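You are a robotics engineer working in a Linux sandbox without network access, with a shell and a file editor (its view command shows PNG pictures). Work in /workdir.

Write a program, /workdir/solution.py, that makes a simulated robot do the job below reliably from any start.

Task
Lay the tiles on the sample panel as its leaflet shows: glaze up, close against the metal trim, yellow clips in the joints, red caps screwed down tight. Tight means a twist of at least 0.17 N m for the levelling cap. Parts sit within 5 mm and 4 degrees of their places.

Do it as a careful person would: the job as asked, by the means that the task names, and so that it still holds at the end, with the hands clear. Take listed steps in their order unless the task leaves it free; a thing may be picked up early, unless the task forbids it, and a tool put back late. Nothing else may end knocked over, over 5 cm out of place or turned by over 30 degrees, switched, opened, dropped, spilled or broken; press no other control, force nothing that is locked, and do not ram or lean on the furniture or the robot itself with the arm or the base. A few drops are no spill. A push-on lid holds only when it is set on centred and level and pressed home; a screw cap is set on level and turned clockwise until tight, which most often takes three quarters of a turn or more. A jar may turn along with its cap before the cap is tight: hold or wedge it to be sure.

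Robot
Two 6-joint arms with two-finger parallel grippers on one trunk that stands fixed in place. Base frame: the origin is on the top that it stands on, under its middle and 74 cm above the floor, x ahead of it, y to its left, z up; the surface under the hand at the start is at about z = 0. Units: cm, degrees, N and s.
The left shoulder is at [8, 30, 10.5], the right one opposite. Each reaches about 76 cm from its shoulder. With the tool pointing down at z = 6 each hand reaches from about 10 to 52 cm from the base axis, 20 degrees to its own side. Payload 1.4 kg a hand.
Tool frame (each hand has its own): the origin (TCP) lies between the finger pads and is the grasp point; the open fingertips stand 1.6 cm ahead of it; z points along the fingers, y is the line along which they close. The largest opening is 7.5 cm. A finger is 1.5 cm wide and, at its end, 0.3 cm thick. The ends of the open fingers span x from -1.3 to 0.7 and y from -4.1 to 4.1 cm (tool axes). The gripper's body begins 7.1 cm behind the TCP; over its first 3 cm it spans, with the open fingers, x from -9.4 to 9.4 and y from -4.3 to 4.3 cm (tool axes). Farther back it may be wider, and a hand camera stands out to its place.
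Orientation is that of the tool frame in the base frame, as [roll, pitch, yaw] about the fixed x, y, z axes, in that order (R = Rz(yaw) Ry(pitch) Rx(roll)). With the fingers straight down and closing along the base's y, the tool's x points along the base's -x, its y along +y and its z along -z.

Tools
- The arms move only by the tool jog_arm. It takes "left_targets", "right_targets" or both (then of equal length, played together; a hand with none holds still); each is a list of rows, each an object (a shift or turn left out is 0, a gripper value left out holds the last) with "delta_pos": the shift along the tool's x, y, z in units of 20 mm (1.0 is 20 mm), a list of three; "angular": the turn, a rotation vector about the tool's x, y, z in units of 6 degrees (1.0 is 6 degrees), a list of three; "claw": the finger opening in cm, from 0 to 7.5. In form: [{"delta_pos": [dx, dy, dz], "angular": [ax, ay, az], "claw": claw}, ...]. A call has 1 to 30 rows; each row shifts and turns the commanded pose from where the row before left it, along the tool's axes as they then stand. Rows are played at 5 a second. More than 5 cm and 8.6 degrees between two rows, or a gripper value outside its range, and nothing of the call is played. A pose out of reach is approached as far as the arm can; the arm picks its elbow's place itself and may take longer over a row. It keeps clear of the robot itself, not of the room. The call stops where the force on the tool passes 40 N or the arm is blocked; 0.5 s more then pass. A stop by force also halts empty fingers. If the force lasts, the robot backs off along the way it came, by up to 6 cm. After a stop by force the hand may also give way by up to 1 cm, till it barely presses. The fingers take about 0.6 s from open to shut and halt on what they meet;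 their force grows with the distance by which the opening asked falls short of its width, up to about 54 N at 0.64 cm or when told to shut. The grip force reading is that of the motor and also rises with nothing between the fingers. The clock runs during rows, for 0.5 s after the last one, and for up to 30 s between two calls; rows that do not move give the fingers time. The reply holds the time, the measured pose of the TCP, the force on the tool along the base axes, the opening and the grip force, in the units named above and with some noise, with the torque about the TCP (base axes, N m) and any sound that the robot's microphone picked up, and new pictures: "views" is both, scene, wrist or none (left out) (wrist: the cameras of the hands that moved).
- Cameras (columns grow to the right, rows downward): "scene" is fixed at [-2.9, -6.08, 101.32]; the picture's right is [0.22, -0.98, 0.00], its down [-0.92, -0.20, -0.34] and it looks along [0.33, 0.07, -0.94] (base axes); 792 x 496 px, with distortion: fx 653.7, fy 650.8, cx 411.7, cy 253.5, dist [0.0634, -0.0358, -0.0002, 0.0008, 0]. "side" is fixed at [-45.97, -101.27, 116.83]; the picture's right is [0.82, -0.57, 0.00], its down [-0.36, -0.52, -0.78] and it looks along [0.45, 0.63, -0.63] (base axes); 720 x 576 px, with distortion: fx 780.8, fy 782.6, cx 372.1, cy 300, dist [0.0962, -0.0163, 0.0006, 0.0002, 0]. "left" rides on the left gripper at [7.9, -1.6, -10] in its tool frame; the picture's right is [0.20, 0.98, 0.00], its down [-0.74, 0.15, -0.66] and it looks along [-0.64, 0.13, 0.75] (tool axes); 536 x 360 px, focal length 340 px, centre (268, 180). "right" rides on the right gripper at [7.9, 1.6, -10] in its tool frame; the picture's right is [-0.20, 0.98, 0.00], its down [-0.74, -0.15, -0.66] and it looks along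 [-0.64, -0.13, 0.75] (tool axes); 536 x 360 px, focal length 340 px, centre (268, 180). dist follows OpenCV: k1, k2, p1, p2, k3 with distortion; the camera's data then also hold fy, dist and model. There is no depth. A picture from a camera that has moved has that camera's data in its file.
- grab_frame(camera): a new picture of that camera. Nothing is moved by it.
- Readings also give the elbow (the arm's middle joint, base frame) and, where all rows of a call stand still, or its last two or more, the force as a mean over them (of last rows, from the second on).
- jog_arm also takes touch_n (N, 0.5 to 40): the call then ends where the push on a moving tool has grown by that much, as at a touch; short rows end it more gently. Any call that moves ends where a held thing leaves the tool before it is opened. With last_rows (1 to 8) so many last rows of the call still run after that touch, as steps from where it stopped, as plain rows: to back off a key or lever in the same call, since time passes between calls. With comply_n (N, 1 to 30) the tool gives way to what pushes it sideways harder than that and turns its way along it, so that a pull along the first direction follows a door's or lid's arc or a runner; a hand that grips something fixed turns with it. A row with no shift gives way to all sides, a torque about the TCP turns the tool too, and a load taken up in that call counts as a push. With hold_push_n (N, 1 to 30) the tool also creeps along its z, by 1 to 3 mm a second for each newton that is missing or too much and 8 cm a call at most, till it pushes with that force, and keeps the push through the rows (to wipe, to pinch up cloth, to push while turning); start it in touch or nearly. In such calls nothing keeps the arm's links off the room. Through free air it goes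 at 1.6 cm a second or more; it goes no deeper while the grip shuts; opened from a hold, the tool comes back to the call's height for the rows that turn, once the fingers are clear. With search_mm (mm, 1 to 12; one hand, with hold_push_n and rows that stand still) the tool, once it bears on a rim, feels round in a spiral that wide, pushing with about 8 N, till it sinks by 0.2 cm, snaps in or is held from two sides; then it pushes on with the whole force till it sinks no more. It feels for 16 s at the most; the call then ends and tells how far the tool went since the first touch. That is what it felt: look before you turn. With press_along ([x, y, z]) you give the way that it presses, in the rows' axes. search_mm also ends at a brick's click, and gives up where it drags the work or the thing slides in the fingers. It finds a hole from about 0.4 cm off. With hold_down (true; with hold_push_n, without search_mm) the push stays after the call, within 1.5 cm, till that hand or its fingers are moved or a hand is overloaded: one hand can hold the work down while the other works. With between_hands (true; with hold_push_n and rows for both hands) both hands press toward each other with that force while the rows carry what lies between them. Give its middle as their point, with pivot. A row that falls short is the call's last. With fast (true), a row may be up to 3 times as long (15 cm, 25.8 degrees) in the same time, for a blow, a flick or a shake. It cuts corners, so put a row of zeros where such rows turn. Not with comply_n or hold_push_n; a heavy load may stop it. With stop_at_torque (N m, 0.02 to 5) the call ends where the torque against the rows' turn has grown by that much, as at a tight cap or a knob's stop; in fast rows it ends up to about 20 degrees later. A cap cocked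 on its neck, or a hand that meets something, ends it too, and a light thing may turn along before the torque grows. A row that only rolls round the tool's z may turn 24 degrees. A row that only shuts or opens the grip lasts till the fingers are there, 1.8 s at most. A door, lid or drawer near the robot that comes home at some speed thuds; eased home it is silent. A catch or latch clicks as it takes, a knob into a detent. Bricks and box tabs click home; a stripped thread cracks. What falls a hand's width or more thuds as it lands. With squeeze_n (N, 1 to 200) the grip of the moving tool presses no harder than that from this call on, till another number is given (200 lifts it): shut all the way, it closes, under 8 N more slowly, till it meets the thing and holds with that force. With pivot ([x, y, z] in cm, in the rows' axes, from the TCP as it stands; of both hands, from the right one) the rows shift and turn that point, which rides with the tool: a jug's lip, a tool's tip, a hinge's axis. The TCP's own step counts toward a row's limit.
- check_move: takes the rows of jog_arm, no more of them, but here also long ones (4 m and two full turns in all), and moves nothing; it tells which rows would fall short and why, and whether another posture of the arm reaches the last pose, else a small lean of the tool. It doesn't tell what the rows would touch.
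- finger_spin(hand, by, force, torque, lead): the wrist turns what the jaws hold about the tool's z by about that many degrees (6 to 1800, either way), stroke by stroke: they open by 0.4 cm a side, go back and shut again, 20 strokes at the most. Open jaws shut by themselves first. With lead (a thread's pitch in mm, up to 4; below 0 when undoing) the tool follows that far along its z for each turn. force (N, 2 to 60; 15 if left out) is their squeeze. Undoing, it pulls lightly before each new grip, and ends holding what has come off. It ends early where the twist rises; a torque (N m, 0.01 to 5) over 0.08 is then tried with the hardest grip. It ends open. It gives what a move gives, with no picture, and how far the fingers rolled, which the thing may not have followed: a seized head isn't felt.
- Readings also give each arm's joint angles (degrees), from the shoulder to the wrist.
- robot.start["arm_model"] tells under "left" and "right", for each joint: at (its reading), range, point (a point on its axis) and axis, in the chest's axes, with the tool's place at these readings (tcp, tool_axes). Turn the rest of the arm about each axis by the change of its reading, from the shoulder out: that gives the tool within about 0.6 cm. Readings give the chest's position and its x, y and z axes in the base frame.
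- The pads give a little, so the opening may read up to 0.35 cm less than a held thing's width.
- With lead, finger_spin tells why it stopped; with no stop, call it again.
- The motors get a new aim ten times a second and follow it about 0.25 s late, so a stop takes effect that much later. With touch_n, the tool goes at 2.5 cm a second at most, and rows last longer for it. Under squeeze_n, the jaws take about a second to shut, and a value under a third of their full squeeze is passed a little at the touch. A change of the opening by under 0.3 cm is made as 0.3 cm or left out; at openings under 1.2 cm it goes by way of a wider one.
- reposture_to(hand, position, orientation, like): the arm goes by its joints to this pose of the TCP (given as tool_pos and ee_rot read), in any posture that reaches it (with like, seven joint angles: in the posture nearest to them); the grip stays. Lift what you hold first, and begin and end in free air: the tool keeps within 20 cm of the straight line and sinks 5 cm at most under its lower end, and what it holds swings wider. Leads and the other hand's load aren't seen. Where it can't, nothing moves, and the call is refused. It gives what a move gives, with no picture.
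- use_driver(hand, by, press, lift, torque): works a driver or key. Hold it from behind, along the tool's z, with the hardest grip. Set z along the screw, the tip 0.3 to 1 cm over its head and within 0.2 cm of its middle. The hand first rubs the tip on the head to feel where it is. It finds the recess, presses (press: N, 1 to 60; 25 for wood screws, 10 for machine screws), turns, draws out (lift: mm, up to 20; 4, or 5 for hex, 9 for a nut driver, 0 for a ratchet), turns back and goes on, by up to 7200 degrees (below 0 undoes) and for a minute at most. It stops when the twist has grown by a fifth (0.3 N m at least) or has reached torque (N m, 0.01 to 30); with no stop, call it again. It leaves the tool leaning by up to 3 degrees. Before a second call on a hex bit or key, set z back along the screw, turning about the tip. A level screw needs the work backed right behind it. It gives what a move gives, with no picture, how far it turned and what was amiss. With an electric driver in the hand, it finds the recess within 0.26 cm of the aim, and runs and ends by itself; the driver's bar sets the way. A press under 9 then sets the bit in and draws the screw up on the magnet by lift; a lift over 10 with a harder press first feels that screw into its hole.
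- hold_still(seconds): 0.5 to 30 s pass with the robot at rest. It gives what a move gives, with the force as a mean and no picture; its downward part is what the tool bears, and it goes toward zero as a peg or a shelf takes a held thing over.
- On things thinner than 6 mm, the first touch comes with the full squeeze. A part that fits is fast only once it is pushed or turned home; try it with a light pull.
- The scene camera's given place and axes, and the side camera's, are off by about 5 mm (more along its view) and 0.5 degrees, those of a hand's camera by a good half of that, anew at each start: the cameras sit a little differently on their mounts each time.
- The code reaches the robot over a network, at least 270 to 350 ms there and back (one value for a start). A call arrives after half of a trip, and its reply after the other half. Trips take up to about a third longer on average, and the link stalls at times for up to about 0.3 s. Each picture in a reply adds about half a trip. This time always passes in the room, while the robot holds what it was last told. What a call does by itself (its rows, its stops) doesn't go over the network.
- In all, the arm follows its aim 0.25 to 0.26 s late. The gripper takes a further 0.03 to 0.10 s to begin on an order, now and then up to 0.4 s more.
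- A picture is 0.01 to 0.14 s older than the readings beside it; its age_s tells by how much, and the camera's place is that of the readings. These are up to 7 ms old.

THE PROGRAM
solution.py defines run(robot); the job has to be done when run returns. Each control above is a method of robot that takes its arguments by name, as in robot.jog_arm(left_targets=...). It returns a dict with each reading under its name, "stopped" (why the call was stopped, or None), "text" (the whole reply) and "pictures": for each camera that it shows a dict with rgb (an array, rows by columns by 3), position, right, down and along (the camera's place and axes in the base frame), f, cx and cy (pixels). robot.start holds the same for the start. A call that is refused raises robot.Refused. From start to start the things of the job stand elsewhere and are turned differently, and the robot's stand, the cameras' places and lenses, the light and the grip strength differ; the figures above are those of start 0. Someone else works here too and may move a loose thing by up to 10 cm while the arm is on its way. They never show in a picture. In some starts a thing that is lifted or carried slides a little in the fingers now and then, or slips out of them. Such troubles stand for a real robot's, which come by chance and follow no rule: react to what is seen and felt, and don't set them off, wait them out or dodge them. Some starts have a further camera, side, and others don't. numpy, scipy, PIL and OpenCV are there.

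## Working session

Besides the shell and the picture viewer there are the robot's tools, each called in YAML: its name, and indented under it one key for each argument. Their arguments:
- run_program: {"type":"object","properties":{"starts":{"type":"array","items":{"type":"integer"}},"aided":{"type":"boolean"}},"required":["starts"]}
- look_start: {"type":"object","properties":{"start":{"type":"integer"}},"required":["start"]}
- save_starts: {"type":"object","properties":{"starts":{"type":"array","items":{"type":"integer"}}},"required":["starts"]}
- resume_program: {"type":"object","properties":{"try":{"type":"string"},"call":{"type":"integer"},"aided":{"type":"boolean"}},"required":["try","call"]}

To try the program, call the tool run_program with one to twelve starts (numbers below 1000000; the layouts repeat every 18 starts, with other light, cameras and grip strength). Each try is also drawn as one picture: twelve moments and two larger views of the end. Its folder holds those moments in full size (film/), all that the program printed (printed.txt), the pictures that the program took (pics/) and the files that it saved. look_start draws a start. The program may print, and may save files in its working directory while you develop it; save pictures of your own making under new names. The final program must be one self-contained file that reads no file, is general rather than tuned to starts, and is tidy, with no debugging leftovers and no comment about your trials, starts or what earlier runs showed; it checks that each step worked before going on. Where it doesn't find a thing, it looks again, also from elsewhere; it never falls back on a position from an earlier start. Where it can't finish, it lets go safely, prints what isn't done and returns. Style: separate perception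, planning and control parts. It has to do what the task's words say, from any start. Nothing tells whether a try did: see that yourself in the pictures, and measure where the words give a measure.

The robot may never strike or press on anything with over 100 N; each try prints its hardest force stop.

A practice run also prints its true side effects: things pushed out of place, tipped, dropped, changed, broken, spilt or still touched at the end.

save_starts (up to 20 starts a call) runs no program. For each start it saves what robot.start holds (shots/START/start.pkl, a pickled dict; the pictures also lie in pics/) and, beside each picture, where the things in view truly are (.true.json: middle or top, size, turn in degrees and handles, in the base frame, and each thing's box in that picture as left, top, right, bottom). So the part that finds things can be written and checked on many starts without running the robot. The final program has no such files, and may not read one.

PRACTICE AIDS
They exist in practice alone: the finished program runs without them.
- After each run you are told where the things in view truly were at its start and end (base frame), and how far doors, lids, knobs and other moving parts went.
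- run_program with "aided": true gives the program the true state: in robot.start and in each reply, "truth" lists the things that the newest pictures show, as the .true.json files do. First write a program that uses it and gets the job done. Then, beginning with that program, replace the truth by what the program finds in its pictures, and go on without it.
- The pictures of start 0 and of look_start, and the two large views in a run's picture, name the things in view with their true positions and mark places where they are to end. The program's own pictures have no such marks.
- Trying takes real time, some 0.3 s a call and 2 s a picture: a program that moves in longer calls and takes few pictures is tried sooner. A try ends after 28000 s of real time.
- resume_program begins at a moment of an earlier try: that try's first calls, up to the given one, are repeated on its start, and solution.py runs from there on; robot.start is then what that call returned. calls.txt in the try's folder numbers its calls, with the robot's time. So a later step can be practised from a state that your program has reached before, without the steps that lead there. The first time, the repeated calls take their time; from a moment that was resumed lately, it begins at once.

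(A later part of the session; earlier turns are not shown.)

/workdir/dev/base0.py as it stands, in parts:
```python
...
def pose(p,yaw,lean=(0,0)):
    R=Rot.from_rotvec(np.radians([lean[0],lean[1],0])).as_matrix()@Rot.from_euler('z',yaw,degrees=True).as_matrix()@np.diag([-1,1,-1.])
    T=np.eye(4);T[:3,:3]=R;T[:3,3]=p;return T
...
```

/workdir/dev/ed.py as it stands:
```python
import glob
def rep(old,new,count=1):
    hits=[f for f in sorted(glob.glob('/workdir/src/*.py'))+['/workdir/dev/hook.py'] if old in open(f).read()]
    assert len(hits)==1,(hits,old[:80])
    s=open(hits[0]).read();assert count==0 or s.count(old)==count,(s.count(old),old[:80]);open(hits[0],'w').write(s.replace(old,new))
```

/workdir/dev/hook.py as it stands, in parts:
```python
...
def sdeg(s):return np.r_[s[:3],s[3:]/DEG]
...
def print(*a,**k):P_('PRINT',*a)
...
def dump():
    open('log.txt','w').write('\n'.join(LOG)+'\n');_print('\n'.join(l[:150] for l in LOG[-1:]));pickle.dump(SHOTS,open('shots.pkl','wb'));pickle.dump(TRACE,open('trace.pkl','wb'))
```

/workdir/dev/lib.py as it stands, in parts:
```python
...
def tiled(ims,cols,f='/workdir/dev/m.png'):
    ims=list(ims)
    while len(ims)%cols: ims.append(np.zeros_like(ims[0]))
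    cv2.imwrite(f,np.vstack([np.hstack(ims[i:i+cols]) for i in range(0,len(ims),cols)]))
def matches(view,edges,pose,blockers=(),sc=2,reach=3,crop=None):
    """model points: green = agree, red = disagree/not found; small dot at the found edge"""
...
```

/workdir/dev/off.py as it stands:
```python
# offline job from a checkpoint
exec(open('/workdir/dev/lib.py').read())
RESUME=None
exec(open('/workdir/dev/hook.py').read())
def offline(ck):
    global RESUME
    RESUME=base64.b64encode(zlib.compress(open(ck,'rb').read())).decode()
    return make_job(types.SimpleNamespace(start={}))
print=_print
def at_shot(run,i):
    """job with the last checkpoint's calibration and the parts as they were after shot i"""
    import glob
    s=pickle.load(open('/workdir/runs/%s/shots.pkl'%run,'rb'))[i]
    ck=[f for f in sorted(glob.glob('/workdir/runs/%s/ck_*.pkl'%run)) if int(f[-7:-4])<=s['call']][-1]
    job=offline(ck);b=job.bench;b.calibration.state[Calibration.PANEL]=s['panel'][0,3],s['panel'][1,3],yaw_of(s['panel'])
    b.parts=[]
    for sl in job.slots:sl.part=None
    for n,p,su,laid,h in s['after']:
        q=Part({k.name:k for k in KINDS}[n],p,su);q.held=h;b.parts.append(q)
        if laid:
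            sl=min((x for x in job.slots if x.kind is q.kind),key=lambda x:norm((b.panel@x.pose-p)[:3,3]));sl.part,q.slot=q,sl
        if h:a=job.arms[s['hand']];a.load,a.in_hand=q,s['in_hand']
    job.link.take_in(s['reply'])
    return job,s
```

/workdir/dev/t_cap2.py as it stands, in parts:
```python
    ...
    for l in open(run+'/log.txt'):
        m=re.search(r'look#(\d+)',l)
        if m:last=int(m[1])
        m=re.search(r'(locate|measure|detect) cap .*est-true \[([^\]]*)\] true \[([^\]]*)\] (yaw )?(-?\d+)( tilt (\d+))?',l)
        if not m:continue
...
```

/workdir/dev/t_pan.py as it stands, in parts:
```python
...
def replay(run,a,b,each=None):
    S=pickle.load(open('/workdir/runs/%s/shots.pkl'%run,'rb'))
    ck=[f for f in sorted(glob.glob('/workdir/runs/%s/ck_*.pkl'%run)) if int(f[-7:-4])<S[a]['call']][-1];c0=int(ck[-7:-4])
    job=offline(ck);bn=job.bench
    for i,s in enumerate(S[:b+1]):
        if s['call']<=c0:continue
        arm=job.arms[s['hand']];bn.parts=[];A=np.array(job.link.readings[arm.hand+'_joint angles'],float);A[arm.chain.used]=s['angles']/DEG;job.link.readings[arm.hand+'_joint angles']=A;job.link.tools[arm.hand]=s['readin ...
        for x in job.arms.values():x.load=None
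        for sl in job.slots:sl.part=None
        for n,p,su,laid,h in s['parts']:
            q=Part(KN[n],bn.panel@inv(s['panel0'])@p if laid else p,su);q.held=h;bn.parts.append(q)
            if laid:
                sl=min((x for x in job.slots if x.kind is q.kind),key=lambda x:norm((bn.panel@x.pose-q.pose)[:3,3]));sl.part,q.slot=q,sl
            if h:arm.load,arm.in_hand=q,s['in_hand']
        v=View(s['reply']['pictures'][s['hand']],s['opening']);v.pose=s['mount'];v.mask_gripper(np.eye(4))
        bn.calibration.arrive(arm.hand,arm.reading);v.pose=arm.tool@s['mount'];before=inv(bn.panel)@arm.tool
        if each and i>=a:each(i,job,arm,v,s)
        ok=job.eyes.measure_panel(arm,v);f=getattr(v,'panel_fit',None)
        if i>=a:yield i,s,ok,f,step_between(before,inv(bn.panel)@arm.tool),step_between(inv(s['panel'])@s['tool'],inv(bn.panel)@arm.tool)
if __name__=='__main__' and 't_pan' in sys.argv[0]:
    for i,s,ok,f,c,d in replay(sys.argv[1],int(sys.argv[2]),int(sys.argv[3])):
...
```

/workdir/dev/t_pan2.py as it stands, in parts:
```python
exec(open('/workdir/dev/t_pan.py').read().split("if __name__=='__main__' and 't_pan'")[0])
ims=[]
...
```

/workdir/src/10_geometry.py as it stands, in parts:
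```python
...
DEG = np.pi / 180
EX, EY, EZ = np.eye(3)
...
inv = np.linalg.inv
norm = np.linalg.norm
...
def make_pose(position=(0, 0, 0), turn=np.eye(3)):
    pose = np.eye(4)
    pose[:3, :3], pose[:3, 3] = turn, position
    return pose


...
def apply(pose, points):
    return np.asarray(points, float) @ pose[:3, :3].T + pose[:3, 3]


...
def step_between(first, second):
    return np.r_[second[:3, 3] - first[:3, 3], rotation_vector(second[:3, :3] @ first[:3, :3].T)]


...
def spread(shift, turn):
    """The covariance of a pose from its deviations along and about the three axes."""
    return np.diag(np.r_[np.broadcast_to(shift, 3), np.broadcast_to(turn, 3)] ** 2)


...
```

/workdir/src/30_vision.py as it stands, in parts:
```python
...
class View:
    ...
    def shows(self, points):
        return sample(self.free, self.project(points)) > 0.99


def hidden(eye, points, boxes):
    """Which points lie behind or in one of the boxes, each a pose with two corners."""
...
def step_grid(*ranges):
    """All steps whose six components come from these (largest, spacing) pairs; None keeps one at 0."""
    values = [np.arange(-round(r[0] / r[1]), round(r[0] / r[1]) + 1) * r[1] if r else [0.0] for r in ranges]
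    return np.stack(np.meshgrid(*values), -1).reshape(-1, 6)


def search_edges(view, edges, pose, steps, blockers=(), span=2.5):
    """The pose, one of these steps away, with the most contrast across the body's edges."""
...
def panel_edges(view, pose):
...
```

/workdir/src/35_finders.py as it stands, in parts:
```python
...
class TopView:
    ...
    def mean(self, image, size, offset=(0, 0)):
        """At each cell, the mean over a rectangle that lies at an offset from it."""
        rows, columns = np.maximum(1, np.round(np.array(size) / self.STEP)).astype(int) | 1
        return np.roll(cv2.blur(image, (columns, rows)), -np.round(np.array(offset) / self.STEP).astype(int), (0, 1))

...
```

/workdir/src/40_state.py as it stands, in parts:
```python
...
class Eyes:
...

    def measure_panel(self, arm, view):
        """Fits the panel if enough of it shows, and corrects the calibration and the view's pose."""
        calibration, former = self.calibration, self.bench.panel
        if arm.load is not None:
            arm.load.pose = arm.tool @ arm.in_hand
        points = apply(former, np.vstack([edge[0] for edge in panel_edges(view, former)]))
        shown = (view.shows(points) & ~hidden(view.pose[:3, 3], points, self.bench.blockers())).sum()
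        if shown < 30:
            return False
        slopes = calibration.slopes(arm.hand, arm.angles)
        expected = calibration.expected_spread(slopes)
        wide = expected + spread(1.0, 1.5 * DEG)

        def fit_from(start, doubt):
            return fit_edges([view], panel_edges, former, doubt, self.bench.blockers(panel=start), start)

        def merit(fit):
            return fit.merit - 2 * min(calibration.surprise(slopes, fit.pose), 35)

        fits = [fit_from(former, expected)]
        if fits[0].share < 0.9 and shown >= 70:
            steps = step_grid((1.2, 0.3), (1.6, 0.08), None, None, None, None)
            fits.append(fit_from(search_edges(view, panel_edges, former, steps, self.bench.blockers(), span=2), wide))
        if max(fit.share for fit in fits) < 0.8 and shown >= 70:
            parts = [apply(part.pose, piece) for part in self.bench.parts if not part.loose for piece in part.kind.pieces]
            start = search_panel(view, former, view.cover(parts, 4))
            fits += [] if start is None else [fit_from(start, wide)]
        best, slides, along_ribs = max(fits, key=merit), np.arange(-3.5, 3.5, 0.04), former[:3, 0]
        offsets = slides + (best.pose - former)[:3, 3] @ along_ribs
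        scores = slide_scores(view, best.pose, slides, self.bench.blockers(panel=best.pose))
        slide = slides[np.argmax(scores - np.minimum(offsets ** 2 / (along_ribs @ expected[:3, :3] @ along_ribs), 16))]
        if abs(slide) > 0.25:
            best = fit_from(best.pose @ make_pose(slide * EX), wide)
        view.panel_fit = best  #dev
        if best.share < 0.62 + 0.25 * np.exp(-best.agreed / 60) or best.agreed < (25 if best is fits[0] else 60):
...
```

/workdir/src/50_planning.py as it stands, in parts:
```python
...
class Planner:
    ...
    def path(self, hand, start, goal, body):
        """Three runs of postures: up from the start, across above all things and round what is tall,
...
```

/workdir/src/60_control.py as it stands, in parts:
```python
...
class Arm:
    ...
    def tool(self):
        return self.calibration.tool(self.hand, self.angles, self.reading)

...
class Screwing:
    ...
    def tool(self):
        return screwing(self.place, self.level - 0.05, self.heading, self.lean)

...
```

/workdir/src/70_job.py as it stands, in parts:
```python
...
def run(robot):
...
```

View /workdir/dev/m.png

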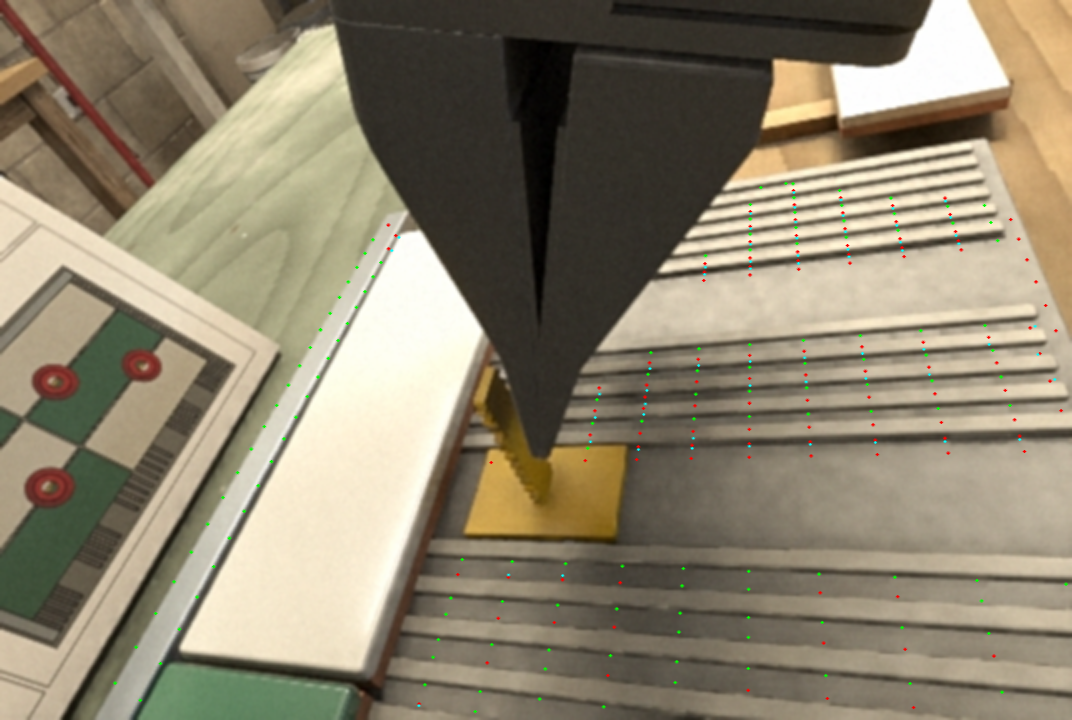

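```bash
cd /workdir/dev; cat > t_pan3.py <<'E'
exec(open('/workdir/dev/t_pan.py').read().split("if __name__=='__main__' and 't_pan'")[0])
_fe=fit_edges;ON=[False];ims=[]
def fit_edges(views,edges,prior,cov,blockers=(),start=None,**k):
    f=_fe(views,edges,prior,cov,blockers,start,**k)
    if ON[0]:print('  fit from',sdeg(step_between(prior,start))[:3],'->',sdeg(step_between(prior,f.pose)),f.agreed,f.looked,'merit',f.merit);ims.append(matches(views[0],panel_edges,f.pose,blockers,sc=1.5))
    return f
_ss=slide_scores
def slide_scores(v,p,sl,b):
    r=_ss(v,p,sl,b)
    if ON[0]:
        k=[i for i in range(1,len(r)-1) if r[i]>r[i-1] and r[i]>=r[i+1] and r[i]>.5*r.max()];print('  slide peaks',[(round(sl[i],2),round(r[i],1)) for i in k])
    return r
def each(*a):ON[0]=True
for r in replay(sys.argv[1],int(sys.argv[2]),int(sys.argv[3]),each):print(r[0],r[3].agreed,r[3].looked,r[4][:3])
tiled(ims[:4],2)
E
python t_pan3.py 028_start42 31 32
```

```text
  fit from [0. 0. 0.] -> [-0.06  0.21  0.09  0.02 -0.02  0.12] 139 248 merit -79
  fit from [-0.6 -1.2  0. ] -> [-0.8  -1.28 -0.44 -0.98 -0.3   0.33] 123 219 merit -69
  fit from [-0.25  0.15  1.07] -> [ 0.14 -0.    0.69  0.23 -1.22  0.66] 162 226 merit 34
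  slide peaks [(np.float64(-0.94), np.float64(20.6)), (np.float64(-0.5), np.float64(13.4)), (np.float64(0.06), np.float64(21.0)), (np.float64(0.98), np.float64(18.1)), (np.float64(1.86), np.float64(15.2)), (np.float64(2.46), np.float64(14.8)), (np.float64(2.78), np.float64(15.3))]
  fit from [ 0.14 -0.    0.69] -> [ 0.46 -0.22  0.13 -0.17  0.02  0.11] 161 199 merit 85
31 162 226 [-0.5   0.22 -0.19]
  fit from [0. 0. 0.] -> [ 0.19  0.16  0.2   0.24 -0.28  0.2 ] 180 224 merit 92
  fit from [0.3  0.08 0.  ] -> [ 0.24  0.15  0.13  0.17 -0.19  0.21] 183 227 merit 95
  slide peaks [(np.float64(-0.94), np.float64(15.9)), (np.float64(0.06), np.float64(12.1)), (np.float64(0.98), np.float64(8.8)), (np.float64(1.74), np.float64(14.5)), (np.float64(1.94), np.float64(13.9)), (np.float64(2.7), np.float64(12.6))]
  fit from [0.19 0.16 0.2 ] -> [ 0.19  0.16  0.2   0.24 -0.28  0.19] 180 224 merit 92
32 180 224 [-0.22 -0.11 -0.08]
```

View /workdir/dev/m.png

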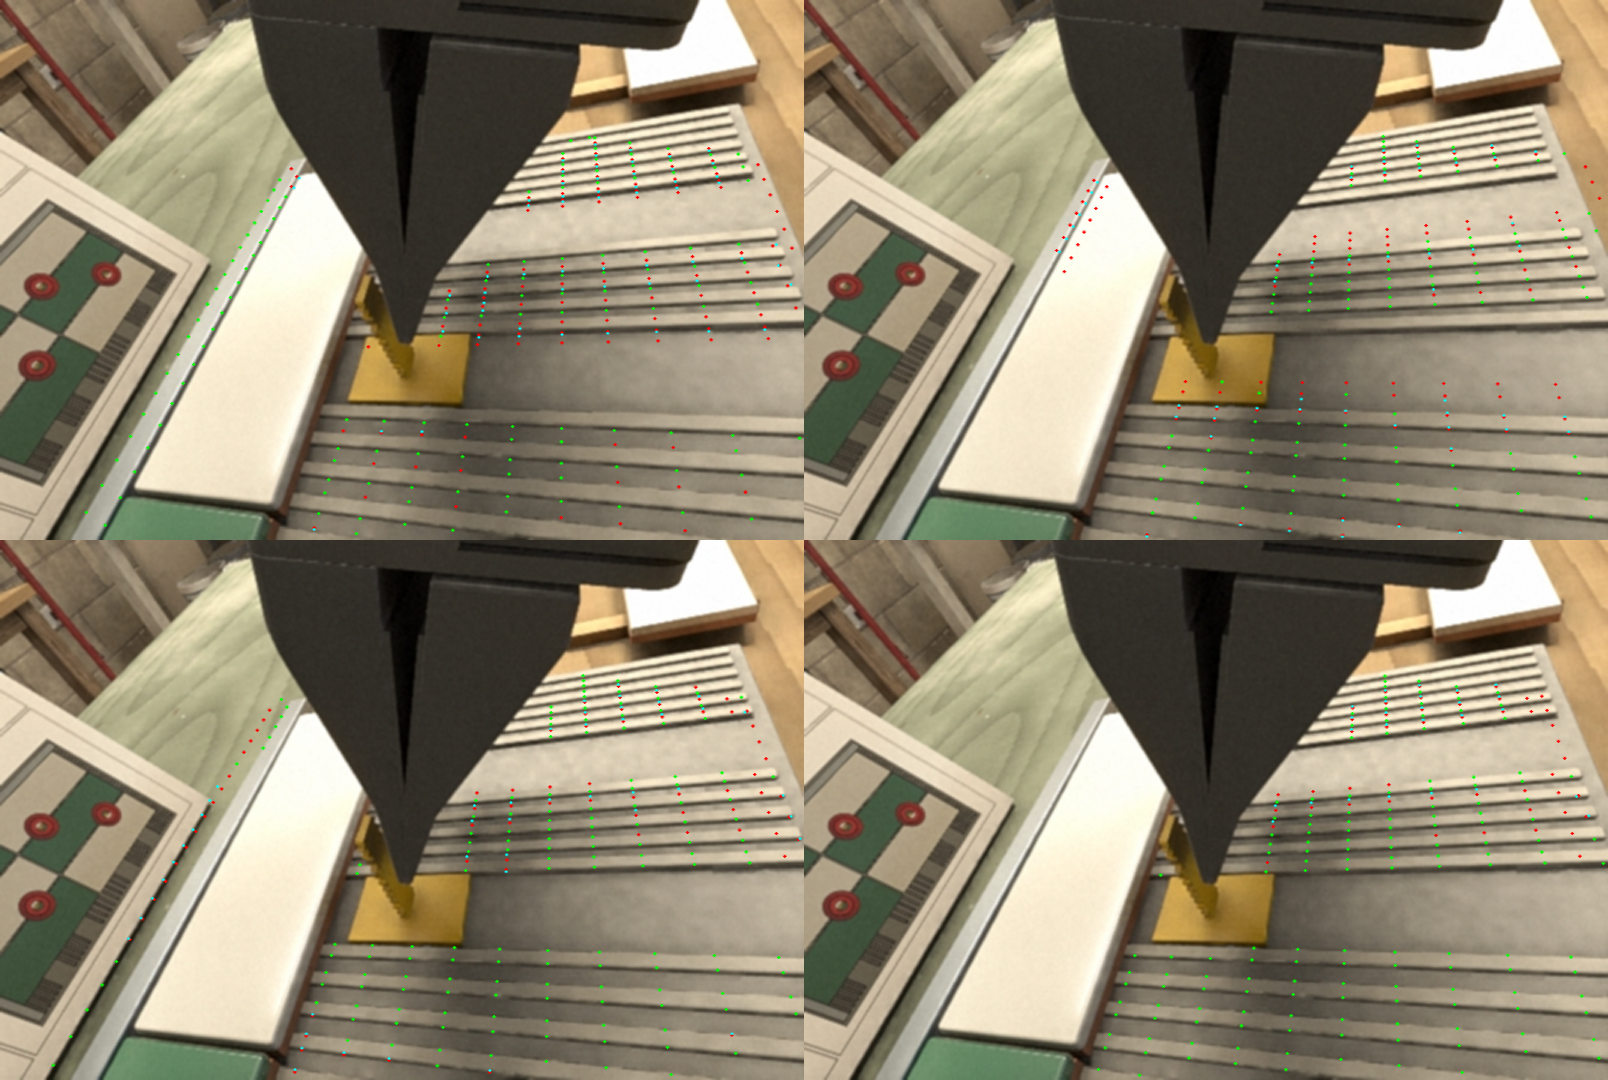

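```bash
cd /workdir/dev; nproc; free -g | head -2; cat > t_pert.py <<'E'
# t_pert.py tag sigma runs... : perturb the panel estimate before each look and see whether the fit comes back
import os;os.environ['OMP_NUM_THREADS']=os.environ['OPENBLAS_NUM_THREADS']='1'
exec(open('/workdir/dev/t_pan.py').read().split("if __name__=='__main__' and 't_pan'")[0])
cv2.setNumThreads(1)
import multiprocessing,copy as cp
sig=float(sys.argv[2])
def one(run):
    S=pickle.load(open('/workdir/runs/%s/shots.pkl'%run,'rb'));out=[]
    c0=int(sorted(glob.glob('/workdir/runs/%s/ck_*.pkl'%run))[0][-7:-4]);a=next(i for i,s in enumerate(S) if s['call']>c0)
    last=30 if run=='028_start42' else len(S)-1
    def each(i,job,arm,v,s):
        bn=job.bench;c=bn.calibration;keep=c.state.copy(),c.covariance.copy(),[p.pose for p in bn.parts],v.pose
        rng=np.random.default_rng(i+1000*int(run.split('start')[1]));d=rng.normal(size=3)*(sig,sig,sig*.4)
        # only the doubt of the drift grows; the hand is not where it is thought to be
        c.state[c.ARM[arm.hand][c.DRIFT][:3]]+=d;v.pose=arm.tool@s['mount'];t=time.time()
        for p in bn.parts:
            if p.held:p.pose=arm.tool@arm.in_hand
        ok=job.eyes.measure_panel(arm,v);f=getattr(v,'panel_fit',None)
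        if f:
            ref=inv(s['panel'])@s['tool']@s['mount'];out.append((run,i,ok,f.agreed,f.looked,d,(inv(bn.panel)@v.pose)@(0,0,14,1)-ref@(0,0,14,1),time.time()-t))
            del v.panel_fit
        c.state,c.covariance=keep[:2];v.pose=keep[3]
        for p,q in zip(bn.parts,keep[2]):p.pose=q
    base=[(run,i,ok,f and f.agreed,f and f.looked,d) for i,s,ok,f,c,d in replay(run,a,last,each)]
    return out,base
if __name__=='__main__':
    runs=[os.path.basename(r) for p in sys.argv[3:] for r in sorted(glob.glob('/workdir/runs/'+p))]
    with multiprocessing.Pool(min(len(runs),os.cpu_count())) as pool:R=pool.map(one,runs)
    O=[o for r in R for o in r[0]];B=[b for r in R for b in r[1]];pickle.dump((O,B),open('pert_%s.pkl'%sys.argv[1],'wb'))
    bad=[o for o in O if o[2] and norm(o[6][:3])>.3];print(len(O),'looks; rejected',sum(not o[2] for o in O),'wrong',len(bad),'of them big(>70 pts)',sum(o[4]>70 for o in bad),'time %.2f'%np.mean([o[7] for o in O]))
    for o in [o for o in bad if o[4]>70][:25]:print('  ',o[0][-7:],o[1],o[3],o[4],'pert',o[5],'err',o[6][:3])
    dev=[b for b in B if norm(b[5][:3])>.2];print('unperturbed: rejected',sum(not b[2] and b[3] is not None for b in B),'deviating',len(dev))
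    for b in dev[:12]:print('  ',b[0][-7:],b[1],b[2],b[3],b[4],b[5][:3])
E
time python t_pert.py base 0.3 '028_*'
```

```text
2
               total        used        free      shared  buff/cache   available
Mem:               3           0           3           0           0           3
837 looks; rejected 224 wrong 98 of them big(>70 pts) 72 time 0.14
   start35 9 194 206 pert [ 0.57 -0.03  0.08] err [0.9  0.03 0.03]
   start35 18 154 162 pert [ 0.14 -0.18 -0.01] err [ 0.38 -0.59 -0.21]
   start35 38 198 290 pert [-0.17 -0.46  0.06] err [-0.39 -0.01 -0.02]
   start35 47 203 277 pert [ 0.65 -0.03  0.13] err [-2.22  0.01  0.03]
   start35 62 92 131 pert [ 0.76  0.19 -0.17] err [ 0.71  0.01 -0.  ]
   start35 63 79 104 pert [-0.43  0.24  0.12] err [-0.36  0.    0.05]
   start35 101 85 111 pert [-0.02  0.47  0.25] err [-0.12 -0.84 -0.02]
   start36 26 241 302 pert [0.23 0.64 0.06] err [ 0.47 -0.01 -0.02]
   start36 39 159 204 pert [ 1.01  0.04 -0.07] err [ 0.29 -0.04 -0.13]
   start36 83 85 92 pert [0.27 0.42 0.01] err [ 0.04 -1.    0.03]
   start36 86 75 101 pert [ 0.32  0.08 -0.04] err [ 0.15  0.12 -0.3 ]
   start38 39 158 195 pert [0.22 0.29 0.04] err [0.39 0.01 0.01]
   start38 47 111 165 pert [-0.55  0.13 -0.2 ] err [-0.54 -0.08 -0.13]
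   start38 48 101 122 pert [ 0.27 -0.15  0.09] err [0.42 0.03 0.06]
   start38 62 203 243 pert [ 0.29 -0.11 -0.05] err [ 0.49  0.02 -0.04]
   start38 70 167 196 pert [-0.68  0.15 -0.04] err [-0.55 -0.   -0.  ]
   start38 82 67 94 pert [ 0.39 -0.07 -0.32] err [ 0.25 -0.06 -0.17]
   start38 84 90 120 pert [-0.42 -0.47 -0.04] err [-0.16 -0.3   0.09]
   start40 48 127 183 pert [ 0.66  0.29 -0.01] err [ 0.4  -0.   -0.01]
   start40 50 75 100 pert [ 0.97  0.16 -0.12] err [ 1.01 -0.01  0.  ]
   start40 58 107 151 pert [-0.15 -0.39  0.16] err [-0.   -0.74  0.01]
   start40 60 142 199 pert [ 0.19  0.68 -0.08] err [0.02 0.75 0.01]
   start40 66 62 77 pert [ 0.47 -0.36 -0.08] err [ 0.51 -0.04 -0.07]
   start40 78 79 108 pert [-0.13  0.33  0.05] err [-0.08  0.26 -0.13]
   start40 79 74 100 pert [ 0.29 -0.11  0.1 ] err [-0.25  1.17  0.14]
unperturbed: rejected 105 deviating 0
real	2m11.626s
user	3m34.127s
sys	0m7.132s
```

```bash
cd /workdir; cp -r src /tmp/src_028; python - <<'E'
import sys;sys.path.insert(0,'/workdir/dev')
from ed import rep
rep('''        points = apply(former, np.vstack([edge[0] for edge in panel_edges(view, former)]))
        shown = (view.shows(points) & ~hidden(view.pose[:3, 3], points, self.bench.blockers())).sum()
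        if shown < 30:
''','''        shown = sum(view.shows(apply(former, edge[0])).sum() for edge in self.open_edges(view, former))
        if shown < 30:
''')
rep('''            return fit_edges([view], panel_edges, former, doubt, self.bench.blockers(panel=start), start)
''','''            return fit_edges([view], self.open_edges, former, doubt, start=start)
''')
rep('''        fits = [fit_from(former, expected)]
        if fits[0].share < 0.9 and shown >= 70:
            steps = step_grid((1.2, 0.3), (1.6, 0.08), None, None, None, None)
            fits.append(fit_from(search_edges(view, panel_edges, former, steps, self.bench.blockers(), span=2), wide))
''','''        fits = [fit_from(former, expected)]
        for aside in (0.25, -0.25, 0.5, -0.5):
            if max(fit.share for fit in fits) < 0.9 and shown >= 70:
                fits.append(fit_from(former @ make_pose(aside * EY), expected + spread(0.2, 0.2 * DEG)))
        if max(fit.share for fit in fits) < 0.9 and shown >= 70:
            steps = step_grid((1.2, 0.3), (1.6, 0.08), None, None, None, None)
            fits.append(fit_from(search_edges(view, self.open_edges, former, steps, span=2), wide))
''')
rep('''    def measure_panel(self, arm, view):
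''','''    def open_edges(self, view, pose):
        """The edges of the panel that nothing hides if it has this pose."""
        blockers, edges = self.bench.blockers(panel=pose), []
        for points, directions, cue in panel_edges(view, pose):
            keep = ~hidden(view.pose[:3, 3], apply(pose, points), blockers)
            edges.append((points[keep], directions[keep], cue))
        return edges

    def measure_panel(self, arm, view):
''')
E
cd dev; python t_pan.py 028_start42 30 35; time python t_pert.py a 0.3 '028_*'
```

```text
30 l True 255/291 corr [-0.14 -0.05 -0.05  0.29 -0.1  -0.04] vs run [-0.01  0.   -0.  ]
31 l True 211/238 corr [ 0.09  0.09 -0.2   0.24 -0.02 -0.  ] vs run [ 0.64 -0.01 -0.01]
32 l True 185/216 corr [-0.03 -0.06 -0.01 -0.01  0.   -0.04] vs run [0.83 0.02 0.07]
33 l True 184/221 corr [ 0.04  0.05  0.01  0.01 -0.02  0.02] vs run [0.84 0.02 0.07]
34 l True 181/208 corr [ 0.    0.04 -0.08  0.08 -0.02  0.  ] vs run [0.87 0.01 0.05]
35 l True 187/217 corr [-0.02 -0.02 -0.02  0.03  0.   -0.02] vs run [0.87 0.01 0.05]
840 looks; rejected 183 wrong 89 of them big(>70 pts) 58 time 0.17
   start35 9 198 222 pert [ 0.57 -0.03  0.08] err [ 0.46  0.01 -0.02]
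   start35 18 154 162 pert [ 0.14 -0.18 -0.01] err [ 0.38 -0.59 -0.21]
   start35 36 126 140 pert [-0.27  0.18  0.01] err [-0.6 -0.  -0. ]
   start35 43 156 222 pert [ 0.1  -0.4  -0.05] err [ 0.22 -0.12 -0.2 ]
   start35 47 205 276 pert [ 0.65 -0.03  0.13] err [-2.28  0.    0.02]
   start35 62 97 133 pert [ 0.76  0.19 -0.17] err [0.86 0.04 0.05]
   start35 63 82 105 pert [-0.43  0.24  0.12] err [-0.35  0.01  0.06]
   start35 72 151 205 pert [-0.23 -0.3   0.17] err [-0.46 -0.02  0.07]
   start35 96 77 88 pert [-0.12 -0.05 -0.1 ] err [-0.34  0.28  0.1 ]
   start35 110 91 91 pert [-0.51  0.11 -0.26] err [-0.41  0.14  0.29]
   start36 39 159 204 pert [ 1.01  0.04 -0.07] err [ 0.31 -0.04 -0.12]
   start36 82 62 87 pert [-0.76  0.18  0.04] err [-0.53 -1.08 -0.07]
   start38 47 111 165 pert [-0.55  0.13 -0.2 ] err [-0.71 -0.12 -0.18]
   start38 55 77 80 pert [ 0.49 -0.23  0.03] err [ 0.42 -0.08 -0.07]
   start38 62 186 239 pert [ 0.29 -0.11 -0.05] err [ 0.38  0.03 -0.08]
   start38 70 165 197 pert [-0.68  0.15 -0.04] err [-0.55 -0.   -0.  ]
   start38 84 102 124 pert [-0.42 -0.47 -0.04] err [-0.11 -0.22  0.22]
   start40 26 271 353 pert [ 0.23 -0.43 -0.  ] err [ 0.29 -0.05 -0.2 ]
   start40 47 112 167 pert [ 0.44 -0.94  0.05] err [ 0.36 -0.04 -0.08]
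   start40 50 82 107 pert [ 0.97  0.16 -0.12] err [ 1.02 -0.01  0.  ]
   start40 60 142 197 pert [ 0.19  0.68 -0.08] err [0.02 0.75 0.01]
   start40 66 62 79 pert [ 0.47 -0.36 -0.08] err [ 0.45 -0.08 -0.14]
   start40 78 77 97 pert [-0.13  0.33  0.05] err [-0.1   0.27 -0.15]
   start40 95 84 119 pert [ 0.51 -0.23 -0.14] err [ 0.54 -0.04 -0.15]
   start40 96 76 105 pert [-0.18  0.5   0.19] err [0.04 0.74 0.09]
unperturbed: rejected 83 deviating 78
   start35 18 True 151 163 [ 0.32 -0.59 -0.21]
   start35 19 False None None [ 0.26 -0.35  0.06]
   start35 20 False None None [ 0.29 -0.33  0.06]
   start35 21 False None None [ 0.29 -0.32  0.06]
   start35 29 False 27 63 [-0.17  0.16 -0.12]
   start35 32 True 259 334 [ 0.23 -0.02 -0.17]
   start35 43 True 155 224 [ 0.18 -0.09 -0.17]
   start35 69 False 37 73 [0.47 0.38 0.12]
   start35 70 False None None [0.47 0.4  0.1 ]
   start35 96 True 77 88 [-0.33  0.28  0.11]
   start35 97 True 55 59 [-0.28  0.31  0.1 ]
   start35 98 False 27 57 [-0.15  0.23 -0.  ]
real	2m40.053s
user	4m31.812s
sys	0m5.390s
```

```bash
cd /workdir/dev; grep -n "look#1[6-9]\|look#2[01]\|look#3[12]\|look#43\|look#9[5-7]" -A1 ../runs/028_start35/log.txt | cut -c1-200; python t_pan3.py 028_start35 18 18
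```

```text
32:[62 133] look#16 r panel 163/189 corr [0.02 -0.29 -0.04 -0.04 0.26 -0.05] | held 55/57 d [0.02 -0.02 -0. 0.02 -0.14 0.04] est-true [0.01 -0.13 0.15] true [-4. -24.5 4.8] yaw -90 tilt 2
33:[64 135] look#17 r panel 174/201 corr [0. -0.04 -0.02 -0.01 -0.02 -0.01] | held 59/59 d [0.01 -0. 0. 0.09 0.04 -0.02] est-true [-0.02 -0.12 0.13] true [-3.7 -24.2 5.7] yaw -90 tilt 0
34-[65 138] advance short -0.40 lag [0.03 -0.04 0.44 0.32 -0.58 -0.29] F [-3.0, -3.0, -1.8]
--
37:[73 148] look#18 r panel 124/151 corr [-0.38 0.31 0.07 0.09 -0.06 -0.21] | held 53/58 d [-0.07 0.01 0.01 -0.3 1.11 -0.06] est-true [-0.07 0.56 0.24] true [-1.9 -22.1 6.2] yaw -90 tilt 6
38-[76 157] relax lag [0.85 0.31 -0.63 0.59 -1.25 -0.53] F [-0.5, 0.3, -1.4] load at [-1.39 -42.49 1.67]
--
42:[83 176] look#19 r
43-[83 176] measure white tile True 88/88 d [-0.56 -0.11 -0.13 -0.01 0.03 0.15] est-true [-0.76 0.14 -0.18] true [-9.5 -43. 2.2] yaw -90 tilt 0 tilt 0
44:[87 183] look#20 r | held 60/60 d [-0.2 0.03 -0.03 -0.25 -0.07 0.15] est-true [-0.81 0.29 -0.22] true [-9.5 -43. 2.2] yaw -90 tilt 0
45:[89 185] look#21 r | held 59/59 d [0.01 0. -0.03 0.03 0.16 0.2] est-true [-0.72 0.24 -0.12] true [-9.9 -43.1 3.6] yaw -90 tilt 1
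46-[91 190] look#22 r panel 150/187 corr [0.2 -0.54 -0.02 0.01 0.09 -0.38] | held 59/59 d [0.02 -0.01 0.01 -0.03 -0.12 -0.04] est-true [-0.04 -0.13 0.11] true [-3.9 -25. 5.2] yaw -90 tilt 2
--
72:[131 262] look#31 l panel 145/149 corr [0.09 -0.08 -0. -0.06 -0.03 -0.07] | held 70/70 d [-0.04 0.02 -0.26 -0.16 -0.76 -0.01] est-true [0.06 0.27 0.09] true [-24.5 -13. 4.2] yaw -180 tilt 0
73:[133 268] look#32 l panel 269/304 corr [-0.22 -0.17 0.11 -0.04 0.04 -0.25] | held 70/70 d [0. 0.01 -0.01 -0.17 0.02 -0.01] est-true [0.1 0.03 0.08] true [-8. -4.5 7.1] yaw 90 tilt 1
74-[141 282] look#33 l panel 262/299 corr [0.08 0.05 0.03 -0.05 -0.35 0.12]
--
100:[179 367] look#43 l panel 148/193 corr [-0.12 -0.13 0.09 0.08 0.01 -0.17]
101-[179 367] measure clip True 81/95 d [-0.01 -0.02 -0.08 1.26 0.66 1.05] est-true [-0.01 0.01 -0.03] true [-7.7 -20.2 5.3] yaw -90 tilt 9 tilt 10
--
228:[430 840] look#95 l panel 105/147 corr [0.34 -0.46 0.2 -0.23 0.09 -0.34] | held 66/79 d [-0.03 0.02 0.12 -0.18 2.04 0.04] est-true [0.41 -0.07 -0.18] true [-5.3 -5.2 9.7] yaw -102 tilt 0
229-[434 848] relax lag [-0.13 0.12 -0.14 0.12 0.68 -0.03] F [2.9, -0.5, 2.1] load at [-4.95 -4.64 5.09]
230:[439 859] look#96 l panel 42/66 REJ corr [0.01 -0.02 0.03 0.07 -0.12 -0.01]
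231-[439 859] locate cap sd [0.02 0.04 0.06] 93/114 d [0.18 -0.17] est-true [0.49 -0.15 -0.07] true [-5.3 -4.7 6.7] yaw -102 tilt 0 ERR [0.37 -0.25 0.8] -80.2
--
235:[480 976] look#97 l panel 12/60 REJ corr [0. -0. 0. 0. -0. -0.]
236-[480 976] locate cap sd [0.03 0.08 0.1] 62/82 d [-0.16 -0.1] est-true [0.33 -0.25 -0.02] true [-5.3 -4.7 5.8] yaw -124 tilt 0 ERR [0.21 -0.35 -0.05] -79.5
  fit from [0. 0. 0.] -> [ 0.15 -0.08 -0.02 -0.06 -0.14 -0.08] 69 164 merit -121
  fit from [0.   0.25 0.  ] -> [ 0.16  0.31  0.14 -0.08 -0.04  0.09] 151 163 merit 127
  slide peaks [(np.float64(-1.22), np.float64(4.2)), (np.float64(-0.9), np.float64(4.4)), (np.float64(-0.14), np.float64(7.3)), (np.float64(0.02), np.float64(7.3)), (np.float64(0.98), np.float64(5.9)), (np.float64(2.1), np.float64(6.5)), (np.float64(2.9), np.float64(7.6))]
  fit from [0.16 0.31 0.14] -> [ 0.09  0.32  0.18  0.08 -0.15 -0.06] 151 164 merit 125
18 151 163 [-0.05 -0.31 -0.14]
```

View /workdir/dev/m.png

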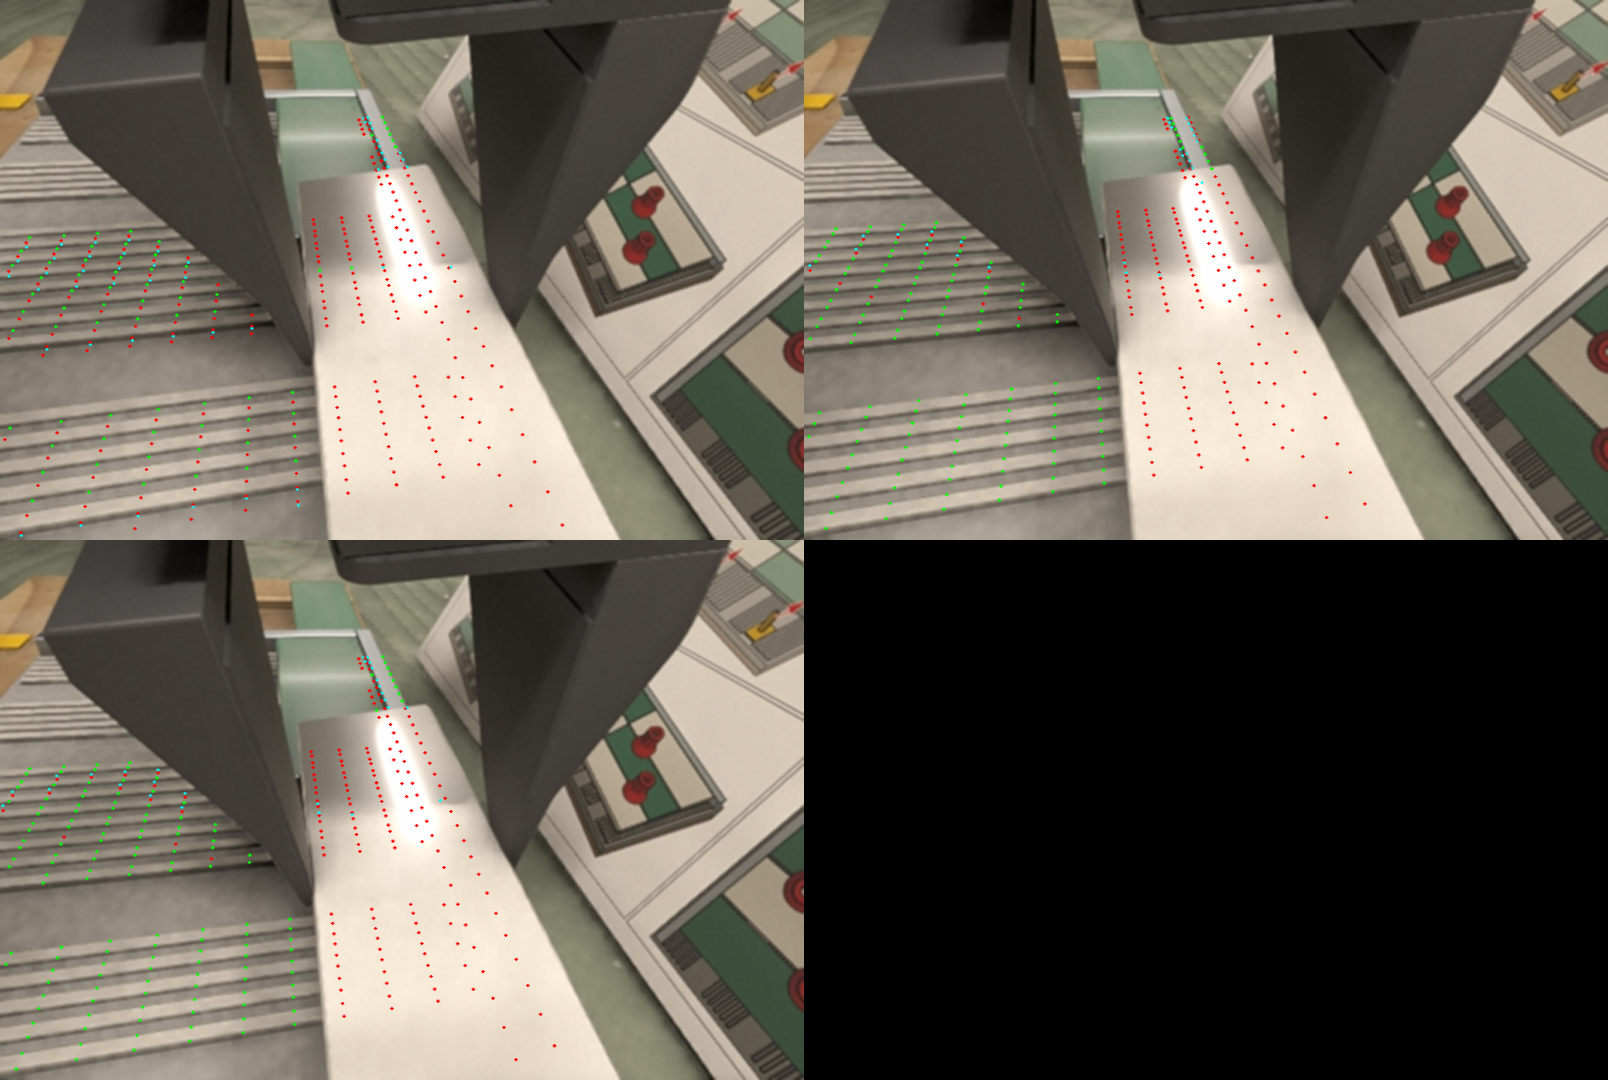

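```bash
cd /workdir/dev; cat > t_pert.py <<'E'
# t_pert.py tag sigma runs... : perturb the hand's estimate before each look and see whether the fit comes back (scored by logged truth)
import os,re;os.environ['OMP_NUM_THREADS']=os.environ['OPENBLAS_NUM_THREADS']='1'
exec(open('/workdir/dev/t_pan.py').read().split("if __name__=='__main__' and 't_pan'")[0])
cv2.setNumThreads(1)
import multiprocessing
sig=float(sys.argv[2])
def truths(run):
    T={};i=None
    for l in open('/workdir/runs/%s/log.txt'%run):
        m=re.search(r'look#(\d+)',l)
        if m:i=int(m[1])
        elif not re.search(r'\] (locate \w+ (tile )?sd \[0|measure .* True)',l):continue
        m=re.search(r'est-true \[([^\]]*)\] true \[([^\]]*)\]',l)
        if m and i not in T:
            e,t=(np.array(x.split(),float) for x in m.groups())
            if -20<t[0]<1 and -32<t[1]<1 and norm(e)<1.2:T[i]=(e,t,'tile' in l and 'locate' in l)
    return T
def one(run):
    S=pickle.load(open('/workdir/runs/%s/shots.pkl'%run,'rb'));out=[];base=[];T=truths(run);ref={}
    c0=int(sorted(glob.glob('/workdir/runs/%s/ck_*.pkl'%run))[0][-7:-4]);a=next(i for i,s in enumerate(S) if s['call']>c0)
    last=36 if run=='028_start42' else len(S)-1
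    def err(i,s,rel):
        e,t,_=T[i];return (apply(rel@inv(inv(s['panel'])@s['tool']),t+e)-t)[:2]
    def each(i,job,arm,v,s):
        if i not in T or not sig:return
        bn=job.bench;c=bn.calibration;keep=c.state.copy(),c.covariance.copy(),[p.pose for p in bn.parts],v.pose
        rng=np.random.default_rng(i+1000*int(run.split('start')[1]));d=rng.normal(size=3)*(sig,sig,sig*.4)
        c.state[c.ARM[arm.hand][c.DRIFT][:3]]+=d;v.pose=arm.tool@s['mount'];t=time.time()
        ok=job.eyes.measure_panel(arm,v);f=getattr(v,'panel_fit',None)
        out.append((run,i,ok,f and f.agreed,f and f.looked,d,err(i,s,inv(bn.panel)@arm.tool),time.time()-t))
        if f:del v.panel_fit
        c.state,c.covariance=keep[:2];v.pose=keep[3]
        for p,q in zip(bn.parts,keep[2]):p.pose=q
    for i,s,ok,f,c,d in replay(run,a,last,each):
        if i in T:base.append((run,i,ok,f and f.agreed,f and f.looked,T[i][0][:2],err(i,s,inv(JOB[0].bench.panel)@JOB[0].arms[s['hand']].tool),sum(p[3] for p in s['parts'])))
    return out,base
if __name__=='__main__':
    runs=[os.path.basename(r) for p in sys.argv[3:] for r in sorted(glob.glob('/workdir/runs/'+p))]
    with multiprocessing.Pool(2) as pool:R=pool.map(one,runs,1)
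    O=[o for r in R for o in r[0]];B=[b for r in R for b in r[1]];pickle.dump((O,B),open('pert_%s.pkl'%sys.argv[1],'wb'))
    def st(E):E=norm(np.array(E),axis=1);return 'n %d rms %.3f >.25: %d >.4: %d >.6: %d'%(len(E),np.sqrt((E**2).mean()),(E>.25).sum(),(E>.4).sum(),(E>.6).sum())
    for nm,k in(('tiles+clips',lambda n:n<10),('caps',lambda n:n>=10)):
        b=[x for x in B if k(x[7])];keys={x[:2] for x in b};o=[x for x in O if x[:2] in keys]
        print(nm,'\n  run      ',st([x[5] for x in b]),'\n  replay   ',st([x[6] for x in b]),'rejected',sum(not x[2] for x in b))
        if o:print('  perturbed',st([x[6] for x in o]),'rejected',sum(not x[2] for x in o),'time %.2f'%np.mean([x[7] for x in o]))
    for x in sorted(B,key=lambda x:-norm(x[6]))[:12]:print('  ',x[0][-7:],*x[1:])
E
time python t_pert.py a 0.3 '028_*'
```

```text
tiles+clips 
  run       n 446 rms 0.186 >.25: 45 >.4: 24 >.6: 11 
  replay    n 446 rms 0.159 >.25: 36 >.4: 17 >.6: 4 rejected 10
  perturbed n 446 rms 0.302 >.25: 96 >.4: 63 >.6: 33 rejected 44 time 0.19
caps 
  run       n 182 rms 0.166 >.25: 15 >.4: 7 >.6: 1 
  replay    n 182 rms 0.135 >.25: 9 >.4: 4 >.6: 0 rejected 15
  perturbed n 182 rms 0.358 >.25: 70 >.4: 49 >.6: 19 rejected 59 time 0.16
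   start50 23 True 160 205 [-0.06 -0.71] [-0.06 -0.71] 1
   start48 78 True 47 60 [-0.09 -0.69] [-0.09 -0.68] 9
   start50 50 True 132 149 [-0.06 -0.68] [-0.06 -0.68] 4
   start38 25 True 244 250 [-0.05  0.66] [-0.05  0.66] 2
   start40 46 True 127 148 [-0.13  0.57] [-0.13  0.57] 5
   start40 45 True 126 140 [-0.16  0.55] [-0.16  0.55] 5
   start43 54 True 106 131 [-0.08  0.5 ] [-0.01  0.57] 5
   start43 84 False 29 62 [-0.18 -0.12] [-0.28 -0.45] 10
   start41 74 False 55 67 [ 0.14 -0.47] [ 0.05 -0.52] 10
   start41 75 True 49 49 [ 0.17 -0.47] [ 0.18 -0.47] 10
   start52 24 True 44 56 [-0.1  -0.22] [-0.01 -0.48] 2
   start43 23 True 44 52 [-0.39 -0.18] [-0.18 -0.43] 2
real	2m3.211s
user	3m58.078s
sys	0m5.323s
```

```bash
cd /workdir; for p in "50 23" "48 78" "50 50" "38 25" "40 45" "43 54" "43 84" "41 74" "52 24" "43 23"; do set -- $p; grep -A1 "look#$2 " runs/028_start$1/log.txt | cut -c1-190 | sed "s/^/$1 /"; done
```

```text
50 [94 193] look#23 r panel 159/203 corr [0.02 0.04 0.1 -0.07 0.31 0.05] | held 63/64 d [0.03 -0.01 0.04 -0.07 -0.38 -0.16] est-true [-0.06 -0.71 0.21] true [-4.6 -23.7 5.] yaw -90 tilt 2
50 [95 195] advance short 0.04 lag [-0.04 0.19 0.37 0.36 -0.63 0.11] F [0.7, 0.4, -1.4]
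48 [345 671] look#78 r panel 49/52 corr [0. 0.01 0.03 -0.1 -0.04 -0.09] | held 57/59 d [0.46 0.04 0.24 -0.7 -1.07 -0.77] est-true [-0.09 -0.69 0.37] true [-14.3 -24. 4.7] yaw -90 tilt 2
48 [347 674] advance short 0.03 lag [0.04 -0.03 -0.07 -0.38 -0.21 0.1] F [-1.2, 0.3, -1.6]
50 [216 436] look#50 l panel 133/149 corr [-0.01 -0.06 0.03 0.19 0.18 -0.09] | held 64/68 d [-0.37 0.01 0.52 -0.72 -3.33 0.11] est-true [-0.06 -0.68 0.05] true [-9.2 -8.7 5.4] yaw -90 tilt 4
50 [217 438] advance short 0.06 lag [0.13 0.1 -0.03 0.14 -0.27 0.11] F [0.2, -1.0, -0.2]
38 [105 210] look#25 l panel 201/202 corr [0.02 -0.15 0.18 -0.6 0.05 -0.1] | held 61/71 d [-0.01 0. 0.01 0.2 -1.19 0.62] est-true [-0.05 0.66 0.42] true [-7.7 -5.4 6.7] yaw 89 tilt 20
38 [114 225] look#26 l panel 224/225 corr [0.01 0.04 -0.01 -0.02 -0.21 -0.03]
40 [195 375] look#45 l panel 126/140 corr [-0.06 0.07 -0.21 0.13 -0.05 0.08] | held 64/64 d [0.51 -0.05 0.22 0.56 -1.58 0.71] est-true [-0.16 0.55 0.18] true [-8.9 -24.1 4.5] yaw 90 tilt 1
40 [197 378] look#46 l panel 127/148 corr [0.01 -0. 0.02 -0. -0.03 0.05] | held 62/64 d [0. 0.01 0.06 -0.15 -0.15 -0.03] est-true [-0.13 0.57 0.14] true [-8.9 -24.7 5.4] yaw 91 tilt 2
43 [238 458] look#54 l panel 112/130 corr [-0.05 0.05 -0.14 0.26 -0.03 0.13] | held 60/61 d [0.53 -0.05 0.21 0.63 -1.66 0.54] est-true [-0.08 0.5 0.1] true [-9. -23.9 4.6] yaw 90 tilt 1
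43 [240 461] look#55 l panel 109/139 corr [0.02 0.01 0.02 -0.05 -0.02 0.01] | held 55/61 d [-0.02 0.01 0.05 -0.14 -0.19 -0.03] est-true [-0.16 0.43 0.05] true [-8.8 -24.7 5.5] yaw 91 tilt 1
43 [394 745] look#84 r panel 43/45 corr [0.25 0.12 0.13 0.22 -0.26 0.02]
43 [394 745] locate white tile sd [0.02 0.03 0.02] 75/75 d [-0.1 -0.21] est-true [-0.18 -0.12 -0.02] true [-13.2 -22.9 3.9] yaw -90 tilt 0 ERR [-0.25 -0.19] 0.2
41 [343 641] look#74 r panel 43/43 corr [0.07 0.03 0.22 0.4 -0.18 0.08]
41 [343 641] locate white tile sd [0.02 0.03 0.02] 75/75 d [0.18 -0.49] est-true [0.14 -0.47 -0.02] true [-13. -22.8 3.9] yaw -89 tilt 0 ERR [0.27 -0.44] 0.8
52 [115 234] look#24 r panel 11/41 REJ corr [-0.12 0.18 -0.06 0.08 0.01 -0.01]
52 [115 234] locate white tile sd [0.02 0.02 0.02] 74/75 d [-0.08 -0.14] est-true [-0.1 -0.22 -0.03] true [-2.53 -22.81 3.9] yaw -89 tilt 0 ERR [-0.1 -0.2] 0.5
43 [98 188] look#23 r panel 30/46 REJ corr [0.04 -0. -0.04 0.06 -0.09 -0.]
43 [98 188] locate white tile sd [0.02 0.02 0.02] 68/70 d [-0.4 0.08] est-true [-0.39 -0.18 -0.03] true [-2.6 -22.8 3.9] yaw -90 tilt 0 ERR [-0.46 -0.15] 0.6
```

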